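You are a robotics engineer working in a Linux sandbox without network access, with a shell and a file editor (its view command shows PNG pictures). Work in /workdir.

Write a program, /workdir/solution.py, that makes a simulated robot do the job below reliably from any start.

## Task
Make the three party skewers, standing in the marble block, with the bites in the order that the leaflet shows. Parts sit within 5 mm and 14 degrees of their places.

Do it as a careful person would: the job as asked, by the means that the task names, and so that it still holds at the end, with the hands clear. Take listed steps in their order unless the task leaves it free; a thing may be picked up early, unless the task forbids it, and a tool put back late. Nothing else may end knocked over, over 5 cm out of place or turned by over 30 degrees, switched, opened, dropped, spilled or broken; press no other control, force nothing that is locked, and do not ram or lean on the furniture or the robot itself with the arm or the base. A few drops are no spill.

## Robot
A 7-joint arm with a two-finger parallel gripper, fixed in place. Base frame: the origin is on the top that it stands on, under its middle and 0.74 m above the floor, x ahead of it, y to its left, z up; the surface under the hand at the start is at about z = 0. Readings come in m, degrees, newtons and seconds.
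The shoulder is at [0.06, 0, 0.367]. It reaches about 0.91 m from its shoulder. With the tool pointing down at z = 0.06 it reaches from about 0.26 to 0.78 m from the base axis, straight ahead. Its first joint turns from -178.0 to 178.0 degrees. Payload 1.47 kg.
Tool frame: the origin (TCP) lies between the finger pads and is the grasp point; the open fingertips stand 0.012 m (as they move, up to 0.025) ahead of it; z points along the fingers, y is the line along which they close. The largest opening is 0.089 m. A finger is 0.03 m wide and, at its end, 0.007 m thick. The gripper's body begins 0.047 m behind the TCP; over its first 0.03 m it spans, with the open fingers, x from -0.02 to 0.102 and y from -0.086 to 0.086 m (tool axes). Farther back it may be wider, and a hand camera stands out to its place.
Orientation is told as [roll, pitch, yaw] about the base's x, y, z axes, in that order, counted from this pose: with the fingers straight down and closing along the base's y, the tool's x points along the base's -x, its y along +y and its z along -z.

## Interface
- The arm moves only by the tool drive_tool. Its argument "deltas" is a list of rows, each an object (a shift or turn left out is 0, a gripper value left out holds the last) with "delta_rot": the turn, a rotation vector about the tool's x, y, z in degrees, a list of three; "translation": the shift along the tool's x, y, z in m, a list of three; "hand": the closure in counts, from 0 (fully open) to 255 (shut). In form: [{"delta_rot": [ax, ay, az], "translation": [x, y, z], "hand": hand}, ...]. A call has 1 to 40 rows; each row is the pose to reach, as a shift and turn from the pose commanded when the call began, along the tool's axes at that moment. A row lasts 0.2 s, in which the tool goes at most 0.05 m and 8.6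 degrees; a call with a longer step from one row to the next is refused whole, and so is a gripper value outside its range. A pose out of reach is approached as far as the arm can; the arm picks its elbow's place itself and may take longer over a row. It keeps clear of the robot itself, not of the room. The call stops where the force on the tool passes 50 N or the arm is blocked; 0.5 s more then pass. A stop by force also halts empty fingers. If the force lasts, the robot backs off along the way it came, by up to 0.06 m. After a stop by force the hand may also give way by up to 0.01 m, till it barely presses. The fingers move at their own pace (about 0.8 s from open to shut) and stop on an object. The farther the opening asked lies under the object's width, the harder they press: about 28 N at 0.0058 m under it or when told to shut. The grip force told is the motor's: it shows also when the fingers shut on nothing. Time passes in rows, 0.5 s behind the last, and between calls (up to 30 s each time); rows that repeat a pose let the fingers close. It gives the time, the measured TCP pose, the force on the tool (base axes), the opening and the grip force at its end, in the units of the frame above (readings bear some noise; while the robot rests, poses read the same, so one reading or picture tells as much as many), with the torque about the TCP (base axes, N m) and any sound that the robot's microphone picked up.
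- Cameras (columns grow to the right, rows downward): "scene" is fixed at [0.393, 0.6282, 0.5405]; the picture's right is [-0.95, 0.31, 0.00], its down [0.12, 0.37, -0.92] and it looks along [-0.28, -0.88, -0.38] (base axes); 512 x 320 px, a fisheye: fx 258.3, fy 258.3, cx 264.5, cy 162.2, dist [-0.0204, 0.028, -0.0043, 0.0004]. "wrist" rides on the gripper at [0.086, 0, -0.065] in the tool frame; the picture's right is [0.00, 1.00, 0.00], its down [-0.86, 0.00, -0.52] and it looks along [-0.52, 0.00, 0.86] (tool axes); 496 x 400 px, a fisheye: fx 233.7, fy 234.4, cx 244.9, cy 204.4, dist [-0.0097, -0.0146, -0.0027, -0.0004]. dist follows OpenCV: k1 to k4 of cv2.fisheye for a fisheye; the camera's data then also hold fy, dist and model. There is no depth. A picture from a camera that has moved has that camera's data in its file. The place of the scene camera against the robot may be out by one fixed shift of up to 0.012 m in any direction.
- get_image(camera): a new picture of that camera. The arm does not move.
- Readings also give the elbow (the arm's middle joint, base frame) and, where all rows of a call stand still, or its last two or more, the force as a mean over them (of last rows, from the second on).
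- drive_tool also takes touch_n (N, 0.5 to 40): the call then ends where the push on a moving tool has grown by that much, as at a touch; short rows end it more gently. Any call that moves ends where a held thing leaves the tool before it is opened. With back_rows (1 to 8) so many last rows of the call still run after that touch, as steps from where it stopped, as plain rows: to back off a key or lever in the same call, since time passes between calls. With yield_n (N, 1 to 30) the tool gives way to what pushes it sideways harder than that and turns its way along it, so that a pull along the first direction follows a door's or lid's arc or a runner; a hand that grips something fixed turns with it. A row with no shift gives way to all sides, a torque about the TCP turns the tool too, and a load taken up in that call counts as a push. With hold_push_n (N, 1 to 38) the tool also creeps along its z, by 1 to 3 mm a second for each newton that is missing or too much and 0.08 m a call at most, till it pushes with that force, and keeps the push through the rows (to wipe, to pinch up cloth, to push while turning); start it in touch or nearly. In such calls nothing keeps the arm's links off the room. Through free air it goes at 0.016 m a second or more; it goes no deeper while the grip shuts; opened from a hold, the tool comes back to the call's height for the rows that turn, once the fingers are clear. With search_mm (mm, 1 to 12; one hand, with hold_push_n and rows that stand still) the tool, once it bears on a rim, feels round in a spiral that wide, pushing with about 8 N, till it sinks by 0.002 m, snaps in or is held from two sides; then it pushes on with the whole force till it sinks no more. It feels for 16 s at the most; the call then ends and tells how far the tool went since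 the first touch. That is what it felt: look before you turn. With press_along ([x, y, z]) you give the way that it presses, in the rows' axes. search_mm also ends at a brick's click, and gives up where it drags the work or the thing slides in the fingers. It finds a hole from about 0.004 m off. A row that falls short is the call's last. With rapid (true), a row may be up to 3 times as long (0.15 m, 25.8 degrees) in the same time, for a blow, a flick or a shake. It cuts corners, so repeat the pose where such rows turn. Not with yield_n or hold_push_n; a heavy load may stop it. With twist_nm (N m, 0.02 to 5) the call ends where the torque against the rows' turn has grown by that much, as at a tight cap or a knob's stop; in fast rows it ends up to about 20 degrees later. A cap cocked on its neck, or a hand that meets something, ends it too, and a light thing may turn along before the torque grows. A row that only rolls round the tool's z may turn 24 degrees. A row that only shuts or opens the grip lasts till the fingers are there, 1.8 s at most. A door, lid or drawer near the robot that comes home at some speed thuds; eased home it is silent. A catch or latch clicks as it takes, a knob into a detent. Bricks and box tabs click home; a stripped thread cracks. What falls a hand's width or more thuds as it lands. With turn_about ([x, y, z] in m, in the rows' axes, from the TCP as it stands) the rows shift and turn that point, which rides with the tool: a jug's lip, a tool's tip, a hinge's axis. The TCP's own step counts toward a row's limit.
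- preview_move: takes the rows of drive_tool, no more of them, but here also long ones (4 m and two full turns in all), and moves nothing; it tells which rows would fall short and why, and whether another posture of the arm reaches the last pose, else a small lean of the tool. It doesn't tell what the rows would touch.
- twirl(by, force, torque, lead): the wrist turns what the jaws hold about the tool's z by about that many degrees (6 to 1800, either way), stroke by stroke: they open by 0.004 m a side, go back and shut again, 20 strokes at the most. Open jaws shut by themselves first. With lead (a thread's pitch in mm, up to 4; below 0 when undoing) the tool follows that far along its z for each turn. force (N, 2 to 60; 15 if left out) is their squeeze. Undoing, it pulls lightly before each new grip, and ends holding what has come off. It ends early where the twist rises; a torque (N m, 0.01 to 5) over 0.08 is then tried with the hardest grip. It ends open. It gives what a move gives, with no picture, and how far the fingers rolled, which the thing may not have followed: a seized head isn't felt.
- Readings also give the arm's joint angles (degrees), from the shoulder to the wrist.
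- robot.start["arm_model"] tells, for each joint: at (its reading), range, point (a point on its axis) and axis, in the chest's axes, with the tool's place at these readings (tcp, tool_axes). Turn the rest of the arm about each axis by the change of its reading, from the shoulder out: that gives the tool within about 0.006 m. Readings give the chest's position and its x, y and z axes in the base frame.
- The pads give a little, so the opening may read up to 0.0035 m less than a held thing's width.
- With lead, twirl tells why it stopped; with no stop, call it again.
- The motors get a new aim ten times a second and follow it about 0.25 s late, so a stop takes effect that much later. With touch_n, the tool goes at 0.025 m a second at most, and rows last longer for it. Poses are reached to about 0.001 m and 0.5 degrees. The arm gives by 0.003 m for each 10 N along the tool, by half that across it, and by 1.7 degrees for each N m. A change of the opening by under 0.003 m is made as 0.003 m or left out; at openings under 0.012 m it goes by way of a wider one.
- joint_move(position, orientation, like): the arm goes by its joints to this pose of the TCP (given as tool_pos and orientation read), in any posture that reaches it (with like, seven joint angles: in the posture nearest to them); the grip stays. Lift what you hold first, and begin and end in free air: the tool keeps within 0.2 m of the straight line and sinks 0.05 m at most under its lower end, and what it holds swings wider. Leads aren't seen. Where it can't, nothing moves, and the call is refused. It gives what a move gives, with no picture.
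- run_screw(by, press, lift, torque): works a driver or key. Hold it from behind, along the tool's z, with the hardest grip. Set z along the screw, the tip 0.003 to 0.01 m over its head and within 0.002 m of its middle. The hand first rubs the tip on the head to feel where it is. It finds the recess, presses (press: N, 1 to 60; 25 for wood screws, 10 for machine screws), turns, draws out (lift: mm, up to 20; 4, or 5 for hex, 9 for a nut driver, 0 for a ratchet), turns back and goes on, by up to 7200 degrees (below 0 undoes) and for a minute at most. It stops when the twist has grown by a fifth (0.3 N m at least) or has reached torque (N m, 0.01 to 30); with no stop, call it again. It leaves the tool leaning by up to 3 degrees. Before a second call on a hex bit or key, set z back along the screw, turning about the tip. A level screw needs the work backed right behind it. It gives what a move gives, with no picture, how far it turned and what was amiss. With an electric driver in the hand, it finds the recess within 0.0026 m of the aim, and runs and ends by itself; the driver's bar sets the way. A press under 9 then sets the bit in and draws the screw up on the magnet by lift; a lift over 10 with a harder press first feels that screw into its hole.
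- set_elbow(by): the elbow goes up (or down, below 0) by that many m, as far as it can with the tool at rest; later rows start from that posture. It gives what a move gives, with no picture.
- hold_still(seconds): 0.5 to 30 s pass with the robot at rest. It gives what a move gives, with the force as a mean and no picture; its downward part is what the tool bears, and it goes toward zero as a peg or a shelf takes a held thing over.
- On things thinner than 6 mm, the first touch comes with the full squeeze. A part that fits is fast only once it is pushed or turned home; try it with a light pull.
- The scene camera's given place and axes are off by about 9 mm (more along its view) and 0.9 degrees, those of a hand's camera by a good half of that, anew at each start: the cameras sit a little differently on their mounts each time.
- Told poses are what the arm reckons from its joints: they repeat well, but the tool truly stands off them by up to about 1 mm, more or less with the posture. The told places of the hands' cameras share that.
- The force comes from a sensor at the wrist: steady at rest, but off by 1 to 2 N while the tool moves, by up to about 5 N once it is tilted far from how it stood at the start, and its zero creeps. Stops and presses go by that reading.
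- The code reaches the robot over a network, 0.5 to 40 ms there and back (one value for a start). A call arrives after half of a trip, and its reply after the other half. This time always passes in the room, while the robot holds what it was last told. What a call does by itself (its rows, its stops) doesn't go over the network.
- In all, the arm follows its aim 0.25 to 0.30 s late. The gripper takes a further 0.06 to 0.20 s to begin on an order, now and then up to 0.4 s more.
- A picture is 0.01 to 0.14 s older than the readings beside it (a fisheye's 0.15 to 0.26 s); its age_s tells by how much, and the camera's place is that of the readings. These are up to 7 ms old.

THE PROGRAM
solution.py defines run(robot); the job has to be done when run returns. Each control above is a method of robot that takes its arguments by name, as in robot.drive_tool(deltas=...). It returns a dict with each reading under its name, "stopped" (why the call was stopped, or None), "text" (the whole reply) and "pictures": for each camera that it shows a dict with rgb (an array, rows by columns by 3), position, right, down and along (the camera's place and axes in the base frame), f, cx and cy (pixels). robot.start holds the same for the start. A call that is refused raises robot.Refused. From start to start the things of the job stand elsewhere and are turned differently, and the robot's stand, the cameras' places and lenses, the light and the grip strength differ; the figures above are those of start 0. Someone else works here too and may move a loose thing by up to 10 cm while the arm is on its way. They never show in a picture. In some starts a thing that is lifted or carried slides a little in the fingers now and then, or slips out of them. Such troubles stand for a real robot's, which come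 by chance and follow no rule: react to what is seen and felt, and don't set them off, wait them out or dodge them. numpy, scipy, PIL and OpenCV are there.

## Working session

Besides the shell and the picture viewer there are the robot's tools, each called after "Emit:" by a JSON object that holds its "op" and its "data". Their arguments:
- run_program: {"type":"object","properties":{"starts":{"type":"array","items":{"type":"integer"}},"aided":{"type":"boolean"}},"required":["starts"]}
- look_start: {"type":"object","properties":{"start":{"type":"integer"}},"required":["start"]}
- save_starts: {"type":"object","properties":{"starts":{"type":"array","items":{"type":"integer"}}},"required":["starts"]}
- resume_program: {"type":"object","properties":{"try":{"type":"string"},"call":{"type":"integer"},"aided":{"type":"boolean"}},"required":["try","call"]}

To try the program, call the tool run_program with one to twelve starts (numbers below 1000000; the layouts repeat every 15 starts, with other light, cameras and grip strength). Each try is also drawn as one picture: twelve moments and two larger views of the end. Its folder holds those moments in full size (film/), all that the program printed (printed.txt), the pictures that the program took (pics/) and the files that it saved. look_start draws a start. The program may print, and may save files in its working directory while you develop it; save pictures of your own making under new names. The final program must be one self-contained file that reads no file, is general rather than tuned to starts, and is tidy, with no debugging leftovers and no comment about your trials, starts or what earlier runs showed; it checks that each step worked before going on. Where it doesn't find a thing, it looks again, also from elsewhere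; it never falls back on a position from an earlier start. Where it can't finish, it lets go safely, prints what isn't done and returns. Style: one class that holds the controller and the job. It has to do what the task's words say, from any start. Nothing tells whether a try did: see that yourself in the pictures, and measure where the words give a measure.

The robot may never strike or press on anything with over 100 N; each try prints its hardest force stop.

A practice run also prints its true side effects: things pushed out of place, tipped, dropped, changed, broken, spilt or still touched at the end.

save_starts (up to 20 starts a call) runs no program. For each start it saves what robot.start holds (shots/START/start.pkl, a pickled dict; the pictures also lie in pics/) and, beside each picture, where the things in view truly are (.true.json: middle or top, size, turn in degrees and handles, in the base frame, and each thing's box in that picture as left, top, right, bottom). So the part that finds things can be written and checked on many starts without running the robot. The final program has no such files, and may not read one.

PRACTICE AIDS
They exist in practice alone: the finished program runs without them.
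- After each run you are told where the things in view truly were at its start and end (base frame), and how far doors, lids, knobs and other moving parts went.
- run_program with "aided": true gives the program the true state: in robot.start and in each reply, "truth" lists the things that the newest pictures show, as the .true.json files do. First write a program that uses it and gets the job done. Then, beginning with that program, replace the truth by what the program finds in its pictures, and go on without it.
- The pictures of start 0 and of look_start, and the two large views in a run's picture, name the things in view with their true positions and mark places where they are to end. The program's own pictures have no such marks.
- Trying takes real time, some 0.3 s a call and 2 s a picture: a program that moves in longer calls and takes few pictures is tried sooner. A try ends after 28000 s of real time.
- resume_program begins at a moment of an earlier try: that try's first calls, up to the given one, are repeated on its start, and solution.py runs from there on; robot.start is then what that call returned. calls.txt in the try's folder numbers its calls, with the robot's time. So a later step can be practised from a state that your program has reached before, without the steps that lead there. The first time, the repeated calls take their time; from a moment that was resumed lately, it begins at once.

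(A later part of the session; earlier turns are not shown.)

```bash
cd /workdir; sed -n 520,800p solution.py
```

```text
    grid = patch(view.eye + sight * (0.016 - view.eye[2]) / sight[2], np.eye(3), (reach, reach), step)
    pixels = project(view, grid)
    free, colour = sample(view.free, pixels), tint(sample(view.rgb, pixels)) * np.float32([2, 2, 0.8])
    free *= length(grid - view.eye) < 1.6 * view.eye[2]
    inner, outer = cv2.GaussianBlur(colour, (0, 0), 0.005 / step), cv2.GaussianBlur(colour, (0, 0), 0.003 / step)
    shifts = np.int32(np.round(circle(0.024, count=10)[:, :2] / step))
    contrast = np.sort([length(inner - np.roll(outer, shift, (0, 1))) for shift in shifts], 0)[1]
    contrast = cv2.GaussianBlur(contrast, (0, 0), 1.5) * cv2.erode(free, np.ones((21, 21)))
    peaks = (contrast > 0.13) & (contrast == cv2.dilate(contrast, np.ones((15, 15))))
    return grid[peaks]


def bore_shade(views, bite, bores):
    """For many directions of a bite's bore, how much darker its mouth looks in the pictures than the food round it."""
    frames, shade = leaning(bores), 0.0
    for view in views:
        facing = bores @ (view.eye - bite.centre) / length(view.eye - bite.centre)
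        mouths = bite.centre + bores * np.sign(facing)[:, None] * SIZES[bite.kind][1] / 2
        inner, outer = (project(view, mouths[:, None] + circle(radius, count=12) @ frames.swapaxes(1, 2))
                        for radius in (0.0015, 0.006))
        dark, light = (np.log(sample(view.rgb, ring)[..., :2].max(2) + 4) for ring in (inner, outer))
        weight = np.clip(np.abs(facing) / 0.3 - 1, 0, 1) * sample(view.free, inner).min(1)
        shade = shade + weight * np.tanh(2 * (np.percentile(light, 30, axis=1) - dark.mean(1)))
    return shade


def find_attitude(views, bite):
    """A bite that may have tipped over, with the attitude that pictures from several sides show."""
    for reach in (0.008, 0.003):
        bite = fit(views, bite, on_table(reach, 0, reach))
    bores = np.concatenate([turn(UP, np.arange(0, 360, 8)) @ turn(LEFT, lean) @ UP for lean in range(2, 100, 8)])
    shades, frames, guesses = bore_shade(views, bite, bores), [bite.frame], []
    for _ in range(3):
        frames.append(leaning(bores[shades.argmax()]))
        shades[np.abs(bores @ frames[-1][:, 2]) > 0.9] = -np.inf
    for frame in frames:
        guess = altered(bite, frame=frame)
        for reach in (0.004, 0.002):
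            guess = fit(views, guess, any_way(guess, reach))
        guess.shade = bore_shade(views, guess, guess.frame[None, :, 2])[0]
        guesses.append(guess)
    return max(guesses, key=lambda guess: guess.support + 0.2 * guess.shade)


def ridge(left, middle, right):
    """From 0 to 1, how much a colour stands out from those on both sides of it."""
    left, right = (middle - left) * np.float32([1.5, 1.5, 1]), (middle - right) * np.float32([1.5, 1.5, 1])
    strength = np.maximum(np.sqrt(np.maximum((left * right).sum(-1), 0)) - length(left - right) / 4 - 0.03, 0)
    return strength / (strength + 0.08)


def find_streaks(view, grid, screens):
    """Thin straight streaks of about a pick's length over a square grid, each as its middle and direction."""
    pixels, size, streaks = project(view, grid), len(grid), []
    sights = np.linspace(grid[::6, ::6], 0.4 * grid[::6, ::6] + 0.6 * view.eye, 12)
    unscreened = cv2.resize(np.float32(distance_from(screens, sights).min(0) >= 0.004), (size, size))
    flat = np.dstack([tint(sample(view.rgb, pixels)), sample(view.free, pixels) * unscreened])
    for heading in range(0, 180, 4):
        spin = cv2.getRotationMatrix2D((size // 2, size // 2), heading, 1)
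        turned = cv2.blur(cv2.warpAffine(flat, spin, (size, size)), (7, 1))
        sides = [np.roll(turned, shift, 0) for shift in (-4, 0, 4)]
        line = cv2.blur(ridge(*(side[..., :3] for side in sides)) * sides[0][..., 3] * sides[2][..., 3], (45, 1))
        line -= 0.7 * cv2.dilate(np.maximum(np.roll(line, 80, 1), np.roll(line, -80, 1)), np.ones((5, 1)))
        for row, column in np.argwhere((line > 0.15) & (line == cv2.dilate(line, np.ones((15, 41))))):
            offset = np.array([column - size // 2, row - size // 2, 0]) * length(grid[0, 1] - grid[0, 0])
            middle = grid[size // 2, size // 2] + turn(UP, heading) @ offset
            streaks.append((line[row, column], middle, compass(heading)))
    kept = []
    for _, middle, along in sorted(streaks, key=lambda streak: -streak[0]):
        if len(kept) < 12 and all(length(middle - other) > 0.02 for other, _ in kept):
            kept.append((middle, along))
    return kept


def pick_support(views, feet, rods, white):
    """For many picks, given by their feet and directions, how clearly the pictures show rod and brown handle."""
    marks = []
    for handle, start, end, radius in ((False, 0.05, 0.135, 0.002), (True, 0.004, 0.034, 0.006)):
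        points = feet[:, None] + rods[:, None] * np.linspace(start, end, 10)[:, None]
        total, count = 0.0, 0.0
        for view in views:
            side, distance = np.cross(rods, feet - view.eye)[:, None], length(points - view.eye)
            shift = side * ((radius + 0.01 * distance) / length(side))[..., None]
            pixels = [project(view, points + shift * k) for k in (-1, 0, 1)]
            colours = [tint(sample(view.rgb, spot)) - white for spot in pixels]
            brown = np.clip((colours[1][..., 0] - 0.2) / 0.15, 0, 1)
            shown = sample(view.free, pixels[1]) * (length(side) > 0.25 * distance)
            fitting = brown * (0.3 + ridge(*colours)) if handle else (1 - brown / 2) * ridge(*colours)
            total, count = total + (shown * fitting).sum(1), count + shown.sum(1)
        marks.append(total / np.maximum(count, 15))
    return marks[0] * marks[1]


def find_pick(views, around, white, floors, sockets, screens, earlier=()):
    """The likeliest pick that stands, leans or lies round a place, clear of the screens."""
    feet = patch(around * FLAT, np.eye(3), (0.2, 0.2), 0.0025).reshape(-1, 3)
    feet = feet[length((feet[:, None] - sockets) * FLAT).min(1) > 0.008]
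    feet = np.vstack([feet + UP * floor_height(floors, feet)[:, None], sockets])
    groups = [(feet, np.tile(UP, (len(feet), 1)))]
    grid = patch(around * FLAT + UP * 0.012, np.eye(3), (0.27, 0.27), 0.0015)
    for view in views:
        for middle, along in find_streaks(view, grid, screens):
            sights = middle + along * np.arange(-0.13, 0.13, 0.004)[:, None] - view.eye
            heights = floor_height(floors, view.eye + sights) + HANDLE_WIDTH / 2
            feet = view.eye + sights * ((heights - view.eye[2]) / sights[:, 2])[:, None]
            normal = np.cross(along, view.eye - middle)
            rods = turn(normal / length(normal), np.r_[PICK_RISES, 180 - PICK_RISES]) @ along
            groups.append((np.repeat(feet, len(rods), 0), np.tile(rods, (len(feet), 1))))
    guesses = []
    for feet, rods in groups:
        centres = feet + rods * PICK_LENGTH / 2
        guards, tips = feet + rods * GUARD_TOP, feet + rods * PICK_LENGTH
        possible = (guards[:, 2] > floor_height(floors, guards) + 0.007) & (tips[:, 2] > floor_height(floors, tips))
        apart = distance_from(screens, centres + rods * np.array([-0.05, -0.01, 0.03])[:, None, None]).max(0) > 0.006
        marks = pick_support(views, feet, rods, white) * apart * possible
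        best = marks.argmax()
        guesses.append(Record(kind="pick", centre=centres[best], frame=leaning(rods[best]), likeness=marks[best]))
    guesses = sorted(guesses, key=lambda pick: -pick.likeness)[:4] + list(earlier)
    guesses = [fit_twice(views, pick, leeway_of(pick, 0.006), leeway_of(pick, 0.002)) for pick in guesses]
    for pick in guesses:
        rod = pick.frame[None, :, 2]
        pick.likeness = pick_support(views, pick.centre - rod * PICK_LENGTH / 2, rod, white)[0]
    return max(guesses, key=lambda pick: pick.support + pick.likeness)


def find_holder(views, trays):
    """The picks' holder: the brownest strip that runs across a tray."""
    guesses = []
    for view, tray in product(views, trays):
        grid = patch(tray.centre + UP * HOLDER_TOP, tray.frame, (HOLDER_HALF[0], TRAY_HALF[1] - 0.02), 0.002)
        pixels = project(view, grid)
        brown = sample(view.free, pixels) * (tint(sample(view.rgb, pixels)) - tray.colour)[..., :2].min(2).clip(0, 0.4)
        strips = np.convolve(brown.mean(1), np.ones(15) / 15, "same")
        guesses.append((strips.max(), grid[strips.argmax()].mean(0) * FLAT, tray.frame))
    _, centre, frame = max(guesses, key=lambda guess: guess[0])
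    return fit(views, Record(kind="holder", centre=centre, frame=frame), on_table(0.012, 3))


class Setback(Exception):
    """A step did not work out; the job looks again and takes it up anew."""


class SkewerMaker:
    """The controller and the job: what is known of the room, how the arm gets about in it, and the steps."""

    def __init__(self, robot):
        self.robot = robot
        model, chest = robot.start["arm_model"], np.array(robot.start["chest position"])
        self.joint_axes = np.array(model["axis"]) / length(model["axis"])[:, None]
        self.joint_points = np.array(model["point"]) + chest
        self.joint_zero, self.joint_range = np.array(model["at"]), np.array(model["range"])
        self.zero_tcp = np.array(model["tcp"]) + chest
        self.zero_axes = Rotation.from_matrix(np.array(model["tool_axes"]).T).as_matrix()
        self.shoulder = self.joint_points[0]
        self.read(robot.start)
        self.aim, self.aim_axes = self.tcp, self.axes
        self.random, self.attempt = np.random.default_rng(0), 0
        self.mount, self.white, self.veins, self.recipe = np.zeros(6), None, None, None
        self.block = self.leaflet = self.holder = self.held = self.last_contact = self.let_go_at = None
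        self.trays, self.loose, self.keep_out, self.ruled_out = [], [], [], []
        self.skewers = [[], [], []]

    # The room

    def hole(self, slot):
        return self.block.centre + self.block.frame[:, 0] * HOLE_PITCH * (slot - 1)

    def stack_top(self, slot):
        return HOLE_FLOOR + GUARD_TOP + sum(SIZES[kind][1] for kind in self.skewers[slot][1:])

    def seat(self, kind, slot):
        """Where the middle of the next thing for a slot is to end."""
        return self.hole(slot) + UP * ((HOLE_FLOOR if kind == "pick" else self.stack_top(slot)) + SIZES[kind][1] / 2)

    def sockets(self):
        """Where the foot of a pick is that stands in the holder or in a free hole of the block."""
        middle, pitch = self.holder.centre + UP * TRAY_FLOOR, self.holder.frame[:, 0] * HOLDER_PITCH
        free = [self.hole(slot) + UP * HOLE_FLOOR for slot in range(3) if not self.skewers[slot]]
        return np.array([middle - pitch, middle, middle + pitch] + free)

    def floors(self):
        """Boxes whose tops things can lie on, the highest first."""
        parts = [(self.block, BLOCK_HALF, BLOCK_TOP), (self.holder, HOLDER_HALF, HOLDER_TOP)]
        parts += [(tray, TRAY_HALF, TRAY_FLOOR) for tray in self.trays]
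        return [box(part.centre * FLAT, half * FLAT + UP * top, part.frame) for part, half, top in parts if part]

    def rims(self):
        return [box(tray.centre + tray.frame @ (side * way * (TRAY_HALF - 0.004)),
                    TRAY_HALF * (1 - way) + 0.004 * way + UP * TRAY_RIM, tray.frame)
                for tray in self.trays for way in (AHEAD, LEFT) for side in (1, -1)]

    def fixtures(self):
        """Boxes round the robot's stand, the leaflet, the walls and the shelf; an unplaced shelf may be on any side."""
        found = [box([0, 0.0345, 0.085], [0.138, 0.173, 0.017]), box([0, 0.02, 0.035], [0.12, 0.14, 0.04]),
                 box([-0.105, 0.167, 0.5], [0.035, 0.035, 0.5]), box(self.shoulder * [1, 1, 0.7], [0.058, 0.058, 0.18])]
        if self.leaflet:
            foot, flat = self.leaflet.centre, self.leaflet.frame
            slope = flat @ turn(AHEAD, LEAFLET_SLOPE)
            found += [box(foot + slope @ [0, 0.155, -0.029], [0.213, 0.155, 0.03], slope),
                      box(foot + flat @ [0, 0.15, 0.1], [0.22, 0.06, 0.1], flat),
                      box(foot + flat @ [0, 1.195, 0], [3, 1, 2], flat),
                      box(foot + flat @ [1.66, 0, 0], [1, 3, 2], flat),
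                      box(foot + flat @ [0, 0.85, 1.2], [3, 1, 0.5], flat)]
        else:
            found += [box(compass(side) * 1.25 + UP * 1.2, [1, 3, 0.5], turn(UP, side)) for side in range(0, 360, 90)]
        return found

    def skewer_boxes(self, skip=None):
        return [box(self.hole(slot), [half, half, top], self.block.frame)
                for slot in range(3) if self.skewers[slot] and slot is not skip
                for half, top in ((0.004, PICK_TIP), (0.015, self.stack_top(slot)))]

    def obstacles(self, skip=None):
        """Boxes round all that stands in the room but `skip`, a thing or a slot."""
        found = self.fixtures() + self.rims() + self.keep_out + self.skewer_boxes(skip)
        found += [floor for floor in self.floors() if floor[1][2] > TRAY_FLOOR]
        return found + [bounds(thing) for thing in self.loose if thing is not skip]

    # Kinematics and planning

    def forward(self, joints):
        axes, shift = np.tile(np.eye(3), (len(joints), 1, 1)), np.zeros((len(joints), 3))
        points, pivots = [], []
        for j in range(7):
            points.append(axes @ self.joint_points[j] + shift)
            pivots.append(axes @ self.joint_axes[j])
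            axes = axes @ turn(self.joint_axes[j], joints[:, j] - self.joint_zero[j])
            shift = points[-1] - axes @ self.joint_points[j]
        return axes @ self.zero_tcp + shift, axes @ self.zero_axes, np.stack(points, 1), np.stack(pivots, 1)

    def inverse(self, tcp, axes, joints=None):
        """Joint angles for many poses at once, elbow up, and whether each pose is reached."""
        steps = 10
        if joints is None:
            bearing = heading_of(tcp - 0.25 * axes[:, :, 2] - self.shoulder)
            joints, steps = np.tile([0.0, 20, 0, 120, 0, 50, 0], (len(tcp), 1)), 24
            joints[:, 0] = bearing
            joints[:, 6] = wrap(bearing - heading_of(axes[:, :, 1]) - 90)
        for left in range(steps, 0, -1):
            now, now_axes, points, pivots = self.forward(joints)
            error = np.c_[tcp - now, 0.1 * np.cross(now_axes, axes, axis=1).sum(2)]
            effect = np.concatenate([np.cross(pivots, now[:, None] - points), 0.2 * pivots], 2)
            solve = effect @ np.linalg.inv(effect.swapaxes(1, 2) @ effect + 2e-5 * np.eye(6))
            change = -0.3 * (left > 10) * np.radians(joints) * (np.arange(7) == 2)
            change += np.einsum("nij,nj->ni", solve, error - np.einsum("nij,ni->nj", effect, change))
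            change /= np.maximum(1, np.abs(change).max(1) / 0.3)[:, None]
            joints = np.clip(joints + np.degrees(change), *self.joint_range.T)
        return joints, length(error) < 3e-4

    def clearance(self, joints, spheres, obstacles, fingers_low=False):
        """Least distance of the hand and forearm from the table and the obstacles, for many postures."""
        tcp, axes, points, _ = self.forward(joints)
        hand = tcp[:, None] + spheres[..., :3] @ axes.swapaxes(1, 2)
        forearm = np.linspace(points[:, 3], points[:, 4], 4, axis=1)
        gaps = []
        for centres, radii in ((hand, spheres[..., 3]), (forearm, np.array([0.05, 0.055, 0.055, 0.05]))):
            over_table = np.where(fingers_low & (radii < 0.012), 1.0, centres[..., 2] - TRAY_RIM)
            gaps.append((np.minimum(over_table, distance_from(obstacles, centres)) - radii).min(1))
        return np.minimum(*gaps)

    def rate(self, tcp, axes, rise, spheres, skip=None):
        """Cost (infinite if unfit) and upper posture of straight strokes that end at the given poses."""
        upper, reached = self.inverse(tcp + rise, axes)
        cost, joints, obstacles = np.where(reached, 0.0, np.inf), upper.copy(), self.obstacles(skip)
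        spheres = np.broadcast_to(spheres, (len(tcp), *spheres.shape[-2:]))
        for part in (1, 0.8, 0.6, 0.4, 0.2, 0) if np.any(rise) else (0,):
            alive = np.isfinite(cost)
            if not alive.any():
                break
            joints[alive], reached = self.inverse((tcp + rise * part)[alive], axes[alive], joints[alive])
            posture = joints[alive]
            margin = np.minimum(posture - self.joint_range[:, 0], self.joint_range[:, 1] - posture).min(1)
            gap = self.clearance(posture, spheres[alive], obstacles, fingers_low=np.any(rise))
            strain = (np.maximum(25 - margin, 0) / 10) ** 2 + (np.maximum(0.025 - gap, 0) / 0.01) ** 2
            strain += (posture[:, 4] / 80) ** 2 + (posture[:, 2] / 20) ** 2
            strain += (np.maximum(55 - posture[:, 3], 0) / 20) ** 2 + 8 * (gap < 0.003)
            possible = reached & (margin > 6) & (posture[:, 3] > 25) & (gap > (0.0005 if np.any(rise) else 0.015))
            cost[alive] = np.maximum(cost[alive], np.where(possible, strain, np.inf))
        return cost + max(self.attempt - 1, 0) * self.random.uniform(0, 2, len(cost)), upper

    def plan_place(self, kind, slot, grip, tilt):
```

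```bash
cd /workdir; sed -n 800,1200p solution.py
```

```text
    def plan_place(self, kind, slot, grip, tilt):
        """Best attitude and posture for bringing a held thing down at a slot, and how low it can be led."""
        swings = np.arange(0, 360, 90 if kind == "cheddar" else 15)
        axes = self.block.frame @ attitude(swings, tilt)
        low, height = self.seat(kind, slot)[2], SIZES[kind][1]
        if kind != "pick" and abs(grip[0] + (grip[2] - PALM) * np.tan(np.radians(tilt))) < 0.03:
            low = max(low, PICK_TIP - (grip[2] - PALM - 0.006) / np.cos(np.radians(tilt)))
        top = (BLOCK_TOP + 0.04 if kind == "pick" else PICK_TIP + 0.024) + height / 2
        for low in np.linspace(low, low if kind == "pick" else max(low, PICK_TIP - height), 3):
            cost, joints = self.rate(self.hole(slot) + UP * low - axes @ grip, axes, UP * (top - low),
                                     hand_spheres(SIZES[kind][0] + 0.012), slot)
            if cost.min() < 12:
                break
        cost += np.abs(wrap(swings - 90, 180)) / 20
        best = cost.argmin()
        return Record(cost=cost[best], axes=axes[best], joints=joints[best], low=low)

    @staticmethod
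    def grasp(thing, axes, hold, floors):
        """A way of holding a thing, as deep as the table lets the fingers go, and what it costs (infinite if it slips).

        `grip` is the thing's middle in tool axes, `tilt` its lean in the hand, or None if it lies askew there.
        """
        kind, (tilt, twist), rise = thing.kind, seating(thing, axes), axes[2]
        across = -0.007 * np.clip(rise[0] / 0.5, -1, 1) if hold.across is None else hold.across
        spot, by_handle = thing.centre + thing.frame[:, 2] * hold.along, hold.along < GUARD_TOP - PICK_LENGTH / 2
        dip = min(spot[2] - floor_height(floors, spot) - 0.0018, hold.dip)
        depth = max(FINGERTIP + (dip - FINGER_HALF_WIDTH * abs(rise[0]) - across * rise[0]) / rise[2], 0.015)
        width = np.ptp(shape(kind)[0][2 if by_handle else 0] @ thing.frame.T @ axes[:, 1])
        grasp = Record(axes=axes, grip=[across, 0, depth] - axes.T @ thing.frame[:, 2] * hold.along,
                       opening=width + hold.play, squeeze=SQUEEZES[kind], tilt=None, cost=DETOUR + 10)
        if by_handle and twist < 8:
            grasp.squeeze = HANDLE_WIDTH / 2
        elif twist < {"cheddar": 31, "pick": 8, "tomato": 8, "mozzarella": 8}.get(kind, 16):
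            tilts = PICK_TILTS if kind == "pick" else BITE_TILTS
            grasp.tilt = tilt
            grasp.cost = twist / 2 + np.interp(tilt, list(tilts), list(tilts.values()), DETOUR, DETOUR)
        elif twist > 59 and kind != "pick":
            grasp.squeeze = SIZES[kind][1] - 0.0028
        elif kind in ROUND:
            grasp.squeeze += width - SIZES[kind][0]
        else:
            grasp.cost = np.inf
        caught_aslant = kind == "pick" and dip >= 0.004 and abs(rise[0]) * FINGER_HALF_WIDTH <= dip + 0.003
        if depth > FINGERTIP + 0.0005 and not caught_aslant:
            grasp.cost = np.inf
        return grasp

    def plan_grasp(self, thing, slot):
        """The best way to take a thing, or None; one that does not lead straight to the slot counts as a detour."""
        best, places, floors = Record(cost=np.inf), {}, self.floors()
        headings = heading_of(thing.frame[:, 1]) + np.arange(0, 360, 15)
        for hold, lean in product(PICK_HOLDS if thing.kind == "pick" else BITE_HOLDS, GRASP_LEANS):
            limit = best.cost - hold.cost - 2
            grasps = [self.grasp(thing, axes, hold, floors) for axes in attitude(headings, lean) if limit > 0]
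            grasps = [grasp for grasp in grasps if grasp.cost < limit]
            if not grasps:
                continue
            axes = np.array([grasp.axes for grasp in grasps])
            tcp = np.array([thing.centre - grasp.axes @ grasp.grip for grasp in grasps])
            hands = np.array([hand_spheres(grasp.opening) for grasp in grasps])
            strains, postures = self.rate(tcp, axes, -0.06 * axes[:, :, 2], hands, thing)
            for grasp, strain, joints in zip(grasps, strains, postures):
                if np.isfinite(strain) and grasp.cost < DETOUR:
                    key = (grasp.tilt, hold.across, hold.along)
                    place = places[key] = places.get(key) or self.plan_place(thing.kind, slot, grasp.grip, grasp.tilt)
                    grasp.cost += min(place.cost + np.abs(joints - place.joints).max() / 150, DETOUR)
                grasp.cost += strain + hold.cost
                if grasp.cost < best.cost:
                    best = altered(grasp, joints=joints, rise=-0.06 * grasp.axes[:, 2])
        return best if np.isfinite(best.cost) else None

    def plan_set_down(self):
        """Where and how to put the held thing down in the open, on a tray and upright if that can be done, or None."""
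        held = self.held
        spots = [patch(tray.centre, tray.frame, (0.06, 0.09), 0.03) for tray in self.trays]
        spots.append(patch(self.block.centre - 0.11 * self.leaflet.frame[:, 1], self.leaflet.frame, (0.09, 0.03), 0.03))
        spots = np.vstack([spot.reshape(-1, 3) for spot in spots])
        spots[:, 2] = floor_height(self.floors(), spots)
        space = distance_from(self.obstacles(), spots + UP * 0.01)
        awkward = np.abs(length((spots - self.shoulder) * FLAT) - 0.42) * 20
        awkward += 200 * np.maximum(0.055 - space, 0) + 3 * (spots[:, 2] == 0)
        spots, headings = spots[awkward.argsort()[:8]], np.arange(0, 360, 15)
        poses = [turn(UP, headings) @ held.taken_with]
        if held.tilt is not None and held.kind != "pick":
            poses = [attitude(headings, lean) for lean in np.clip(held.tilt, [-50, -38], [50, 38])] + poses
        for axes in poses:
            frame, fingers = axes[0] @ held.in_hand, hand_spheres(self.opening)
            height = max(-(np.vstack(shape(held.kind)[0]) @ frame[2]).min(),
                         0.001 - ((fingers[:, :3] - held.grip) @ axes[0, 2] - fingers[:, 3]).min())
            centres, axes = np.repeat(spots + UP * height, len(axes), 0), np.tile(axes, (len(spots), 1, 1))
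            cost, joints = self.rate(centres - axes @ held.grip, axes, UP * 0.06, hand_spheres(self.opening + 0.014))
            afresh = attitude(heading_of(axes @ held.in_hand[:, 2]), -38)
            later, _ = self.rate(centres + UP * 0.02, afresh, UP * 0.06, fingers)
            best = (cost + np.minimum(later, 15) + np.arange(len(cost)) / 100).argmin()
            if cost[best] < 15:
                return Record(centre=centres[best], axes=axes[best], joints=joints[best])
        return None

    def load_spheres(self):
        """Spheres round the hand and what it holds, in tool axes, with room for a pick to slide down."""
        spheres, held = hand_spheres(self.opening), self.held
        if held is None:
            return spheres
        if held.kind == "pick":
            rod = [(*(held.grip + held.in_hand[:, 2] * along), 0.009) for along in np.arange(-0.086, 0.07, 0.0149)]
            return np.vstack([spheres, rod])
        return np.vstack([spheres, [*held.grip, SIZES[held.kind][0] / 2]])

    def waypoints(self, ends):
        """Two postures, and others that a way between them might pass: higher, nearer the base or in between."""
        tcp, axes, _, _ = self.forward(ends)
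        lifts, pulls = np.array([(0.05, 0), (0.1, 0), (0.16, 0), (0.03, 0.3), (0.1, 0.3), (0.16, 0.5), (0.25, 1)]).T
        stops = list(ends)
        for end, place, pose in zip(ends, tcp, axes):
            comfort = self.shoulder * FLAT + compass(heading_of(place - self.shoulder)) * 0.38 + UP * place[2]
            places = place + np.outer(pulls, comfort - place) + np.outer(np.minimum(lifts, HIGHEST - place[2]), UP)
            joints, reached = self.inverse(places, np.tile(pose, (len(places), 1, 1)), np.tile(end, (len(places), 1)))
            stops += list(joints[reached])
        between = np.linspace(*ends, 5)[1:-1]
        places, poses, _, _ = self.forward(between)
        joints, reached = self.inverse(places * FLAT + np.linspace(*tcp, 5)[1:-1] * UP, poses, between)
        folded = [[0, lean, 0, bend, 0, 180 + lean - bend, 0] for lean, bend in ((5, 140), (-10, 130), (-5, 115))]
        return np.vstack([stops, joints[reached], ends.mean(0) * [1, 0, 0, 0, 0, 0, 1] + folded])

    def route(self, goal):
        """Postures that lead to `goal` through free air, or None."""
        spheres, obstacles = self.load_spheres(), self.obstacles()
        ends = np.array([self.joints, goal])
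        tcp, end_gaps, stops = self.forward(ends)[0], self.clearance(ends, spheres, obstacles), self.waypoints(ends)
        effort = np.abs(stops[:, None] - stops).max(2) + 20
        checked = set()
        while True:
            way = self.cheapest(effort)
            legs = [leg for leg in zip(way, way[1:]) if leg not in checked] if way else []
            if not legs:
                return way and list(stops[way[1:]])
            for a, b in legs:
                path = np.linspace(stops[a], stops[b], int(np.abs(stops[b] - stops[a]).max() / 1.5) + 2)
                places = self.forward(path)[0]
                wanted = np.min([gap - 0.002 + 0.1 * length(places - end) for gap, end in zip(end_gaps, tcp)], 0)
                gaps = self.clearance(path, spheres, obstacles)
                lack = (np.minimum(wanted, 0.025) - gaps).max()
                unfit = lack > 0.012 or gaps.min() < min(0.006, end_gaps.min() - 0.002)
                effort[a, b] += np.inf if unfit else 2e4 * max(lack, 0)
                checked.add((a, b))

    @staticmethod
    def cheapest(effort):
        """The cheapest chain of stops from stop 0 to stop 1."""
        _, before = dijkstra(effort, indices=0, return_predecessors=True)
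        way = [1]
        while before[way[0]] >= 0:
            way.insert(0, before[way[0]])
        return way if way[0] == 0 else None

    # Motion

    def read(self, reply):
        self.stopped = reply.get("stopped")
        self.tcp = np.array(reply["tool_pos"])
        self.axes = Rotation.from_euler("xyz", reply["orientation"], degrees=True).as_matrix() @ TOOL_DOWN
        self.joints = np.array(reply["joint angles"])
        self.opening, self.grip_force = reply["grip_width"], reply["gripper_force"]

    def release(self):
        """Note that the held thing leaves the hand here."""
        self.last_contact = self.let_go_at = self.tcp + self.axes @ self.held.grip
        self.held, self.ruled_out = None, []

    def feel_grip(self):
        """Raise a setback if the fingers have closed to where the held thing should keep them from."""
        held = self.held
        if held and (self.opening < 0.002 or self.opening < held.squeeze + 0.0007 and self.grip_force < 1):
            self.release()
            if held.kind == "pick":
                self.keep_out = [box(self.last_contact * FLAT, [0.08, 0.08, BLOCK_TOP + PICK_LENGTH])]
            raise Setback(f"the {held.kind} is not in the fingers")

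    def false_alarm(self):
        """Whether the last move was stopped for a lost load that is still there."""
        if not self.stopped or "left the tool" not in self.stopped:
            return False
        self.aim, self.aim_axes = self.tcp, self.axes
        self.read(self.robot.hold_still(seconds=1.0))
        self.feel_grip()
        return True

    def drive(self, tcp, axes=None, step=0.02, **stops):
        """Move along a straight line and tell whether the end was reached."""
        axes = self.aim_axes if axes is None else axes
        for _ in range(4):
            shift = self.aim_axes.T @ (tcp - self.aim)
            spin = Rotation.from_matrix(self.aim_axes.T @ axes).as_rotvec(degrees=True)
            count = int(np.clip(np.ceil(max(length(shift) / step, length(spin) / 6)), 1, 39))
            rows = [{"translation": (shift * k / count).tolist(), "delta_rot": (spin * k / count).tolist()}
                    for k in range(1, count + 1)]
            self.read(self.robot.drive_tool(deltas=rows + rows[-1:], **stops))
            if not self.false_alarm():
                break
        arrived = not self.stopped and length(self.tcp - tcp) < 0.004
        part = 1 if arrived else np.clip((self.tcp - self.aim) @ (tcp - self.aim) / (shift @ shift + 1e-12), 0, 1)
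        self.aim = self.aim + part * (tcp - self.aim)
        self.aim_axes = self.aim_axes @ Rotation.from_rotvec(part * spin, degrees=True).as_matrix()
        if length(self.aim - self.tcp) > 0.004:
            self.aim, self.aim_axes = self.tcp, self.axes
        self.feel_grip()
        return arrived

    def set_opening(self, width):
        counts = int(np.clip(round(255 * (1 - width / FULL_OPENING)), 0, 255))
        self.read(self.robot.drive_tool(deltas=[{"hand": counts}]))

    def swing(self, joints, splits=3):
        """One leg by the joints; a leg that the robot refuses is done in shorter parts."""
        (tcp,), (axes,), _, _ = self.forward(joints[None])
        orientation = Rotation.from_matrix(axes @ TOOL_DOWN).as_euler("xyz", degrees=True)
        pose = {"position": tcp.tolist(), "orientation": orientation.tolist(), "like": joints.tolist()}
        try:
            for _ in range(4):
                self.read(self.robot.joint_move(**pose))
                if not self.false_alarm():
                    break
        except self.robot.Refused:
            short = np.abs(joints - self.joints).max() < 30
            if splits and not short:
                self.swing((self.joints + joints) / 2, splits - 1)
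                self.swing(joints, splits - 1)
            elif not (short and self.drive(tcp, axes)):
                raise Setback("the arm does not get there")
            return
        if self.stopped or length(self.tcp - tcp) > 0.01:
            self.aim, self.aim_axes = self.tcp, self.axes
            raise Setback(self.stopped or "the arm fell short")
        self.aim, self.aim_axes = tcp, axes
        self.feel_grip()

    def travel(self, goal):
        """Go to a posture round all that is known to stand in the way."""
        stops = self.route(goal)
        if not stops:
            raise Setback("there is no free way")
        for joints in stops:
            self.swing(joints)


    # Looking

    def view_of(self, picture):
        spheres = hand_spheres(self.opening)
        spheres = spheres[spheres[:, 0] < 0.04]
        return make_view(picture, self.mount, np.c_[self.tcp + spheres[:, :3] @ self.axes.T, spheres[:, 3]])

    def look(self):
        self.read(self.robot.hold_still(seconds=0.5))
        self.feel_grip()
        return self.view_of(self.robot.get_image(camera="wrist")["pictures"]["wrist"])

    def look_at(self, point, distance, headings, tilts, lowest=0.0):
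        """A picture of a point from the handiest of the given sides, or None if the arm reaches none."""
        headings, ranks, scales = np.array(list(product(headings, range(len(tilts)), (1, 1.3)))).T
        axes = attitude(headings, np.take(tilts, np.int32(ranks)))
        tcp = point - axes @ CAMERA_IN_TOOL - axes @ CAMERA_SIGHT * distance * scales[:, None]
        tcp[:, 2] = np.clip(tcp[:, 2], lowest, HIGHEST)
        cost, joints = self.rate(tcp, axes, np.zeros(3), self.load_spheres())
        screens = self.fixtures() + self.floors() + self.skewer_boxes()
        screens = [screen for screen in screens if distance_from([screen], point) > 0.005]
        hidden = distance_from(screens, np.linspace(point, tcp + axes @ CAMERA_IN_TOOL, 50)[2:]).min(0) < 0.005
        cost += np.abs(joints - self.joints).max(1) / 100 + ranks + 20 * (scales - 1) + 6 * hidden
        for best in cost.argsort()[:4]:
            if np.isfinite(cost[best]) and self.route(joints[best]):
                self.travel(joints[best])
                return self.look()
        return None

    def look_round(self, point, distance, sides, tilts, lowest=0.0):
        """Pictures of a point from those of the sides that the arm reaches."""
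        views = [self.look_at(point, distance, fan(side, 15, 30), tilts, lowest) for side in sides]
        return [view for view in views if view]

    def block_heading(self):
        return heading_of(self.block.frame[:, 0])

    def look_at_block(self, side, distance, tilts):
        headings = fan(self.block_heading() + side, 20, 35)
        return self.look_at(self.block.centre + UP * BLOCK_TOP, distance, headings, tilts)

    def set_block(self, block):
        """Note the block's place, its first hole on the left as the leaflet shows it."""
        about_face = self.leaflet and block.frame[:, 0] @ self.leaflet.frame[:, 0] < 0
        self.block = block_at(block.centre, block.frame @ turn(UP, 180 if about_face else 0))

    def find_kit(self):
        """Find the block and both trays, turning round on the spot if need be; the leaflet stands behind them."""
        view, spot, trays = self.look(), self.aim * FLAT + UP * SURVEY_HEIGHT, []
        self.drive(spot)
        for swing in (0, 120, 240, 60, 180, 300):
            if swing:
                sides = fan(heading_of(-self.axes[:, 1]) + swing, 20)
                view = self.look_at(spot * FLAT, 0.4, sides, (10,), SURVEY_HEIGHT) or view
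            block = find_block(view, view.eye + 0.3 * view.axes[:, 2], 0.4)
            if block.support < 0.3:
                continue
            self.set_block(block)
            sides = self.block_heading() + swing + np.array([90, -90, 75, -75, 105, -105])
            view = self.look_at(self.block.centre, 0.4, sides, (20, 10), SURVEY_HEIGHT - 0.01) or view
            block = find_block(view, block.centre, 0.3)
            if block.support < 0.45:
                continue
            for tray in find_trays(view, block):
                trays = [tray] + [other for other in trays if length(other.centre - tray.centre) > 0.25][:1]
            if len(trays) == 2:
                middle, row = (trays[0].centre + trays[1].centre) / 2, trays[1].centre - trays[0].centre
                frame = turn(UP, heading_of(row * np.sign(np.cross(row, middle)[2])))
                self.leaflet = Record(kind="leaflet", centre=middle + frame @ [0, 0.175, 0.003], frame=frame)
                self.trays, self.white = trays, np.mean([tray.colour for tray in trays], 0)
                self.keep_out = [box(tray.centre, TRAY_HALF + UP * PICK_TIP, tray.frame) for tray in trays]
                self.set_block(block)
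                return view
        raise Setback("the block and the trays are not in sight")

    def calibrate(self, overview):
        """Learn how the camera sits on the hand by viewing the block from several sides."""
        views, sightings = [], []
        stations = ((270, 0, 0.2), (270, 35, 0.17), (180, 15, 0.2), (90, 0, 0.2), (90, -25, 0.2), (0, 15, 0.2))
        for side, tilt, distance in ((None, 0, 0), *stations):
            view = overview if side is None else self.look_at_block(side, distance, (tilt, tilt + 12))
            block = view and find_block(view, self.block.centre, 0.12)
            if block and block.support > 0.45:
                self.set_block(block)
                views.append(view)
                sightings.append(Record(kind="block", centre=block.centre, frame=self.block.frame))
        if len(views) < 4:
            raise Setback("the block is not seen from enough sides")
        rough, _, _ = solve_mount(views, sightings)
        views = [mounted(view, rough) for view in views]
        leeways = on_table(0.015, 2), on_table(0.002, 1, 0.003)
        sightings = [fit_twice([view], block_at(seen.centre, seen.frame), *leeways)
                     for view, seen in zip(views, sightings)]
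        fine, block, misses = solve_mount(views, sightings)
        if np.sum(misses < 0.8) < max(4, len(views) - 1):
            raise Setback("the views of the block disagree")
        self.mount = self.mount + rough + fine
        self.set_block(block)
        self.veins = np.median([veins_of(mounted(view, fine), self.block) for view in views], 0)
        return mounted(overview, rough + fine)

    def read_leaflet(self, overview):
        views, costs = [overview], 0
        for side, distance in ((-90, 0.22), (-70, 0.19), (-110, 0.19), (-90, 0.28)):
            panel = self.leaflet.centre + self.leaflet.frame @ turn(AHEAD, LEAFLET_SLOPE) @ [0.05, 0.075, 0]
            view = self.look_at(panel, distance, fan(heading_of(self.leaflet.frame[:, 0]) + side, 15, 30), (-20, -10))
            if view is None:
                continue
            views.append(view)
            middles = [self.leaflet.centre + self.leaflet.frame[:, 0] * shift for shift in (-0.03, 0, 0.03)]
            guesses = [fit(views, altered(self.leaflet, centre=middle), on_table(0.03, 7)) for middle in middles]
            leaflet = max(guesses, key=lambda guess: guess.support)
            leaflet = fit(views, leaflet, on_table(0.01, 2, 0.004))
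            seen = read_recipe(view, leaflet) if leaflet.support > 0.55 else None
            if seen is not None:
                self.leaflet, costs = leaflet, costs + seen
                recipe, lead = best_recipe(costs)
                if recipe and lead > 0.025:
                    return recipe
        raise Setback("the leaflet cannot be read")

    def resting(self, view, spot, kind, frame):
        """A bite where the line of sight through a spot first meets something to rest on."""
        height = SIZES[kind][1 if frame[2, 2] > 0.5 else 0] / 2
        for floor in self.floors() + [box([0, 0, 0], [9, 9, 0])]:
            top = floor[1][2]
            centre = view.eye + (spot - view.eye) * (top + height - view.eye[2]) / (spot - view.eye)[2]
            if distance_from([floor], centre * FLAT) <= 0:
                return Record(kind=kind, centre=centre, frame=frame)

    def identify(self, view, spot):
        """The bite, upright or else lying, that fits a spot in a picture best, or None."""
        misfits, guesses = colour_misfit(view, spot, self.white), []
        kinds = [kind for kind in misfits if misfits[kind] < min(5, min(misfits.values()) + 2.5)]
        solids = [floor for floor in self.floors() if floor[1][2] > TRAY_FLOOR]
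        for lean, kind in product((0, 90), kinds):
            if lean and any(bite.likeness > 0.6 for bite in guesses):
                break
            yaws = (0, 45, 90, 135) if lean else (0, 30, 60) if kind == "cheddar" else (0,)
            for yaw in yaws:
                bite = self.resting(view, spot, kind, turn(UP, yaw) @ turn(LEFT, lean))
                bite = fit([view], bite, on_table(0.008, 25 if len(yaws) > 1 else 0))
                misfit = colour_misfit(view, bite.centre + UP * 0.005, self.white)[kind]
                unusual = lean / 1500 + 0.12 * (floor_height(solids, bite.centre) > 0)
                bite.likeness = bite.support - 0.05 * misfit - unusual
                if distance_from(solids, bite.centre) > 0.005:
                    guesses.append(bite)
        return max(guesses, key=lambda bite: bite.likeness, default=None)

    def note_bites(self, view, reach=0.25):
        """Note the loose bites that a picture shows clearly, and return the doubtful ones, the best first."""
        picks = [bounds(thing) for thing in self.loose if thing.kind == "pick"]
        screens, doubtful = self.fixtures() + self.skewer_boxes() + picks, []
        for spot in find_spots(view, reach):
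            in_sight = distance_from(screens, np.linspace(spot, view.eye, 80)).min() > 0
```

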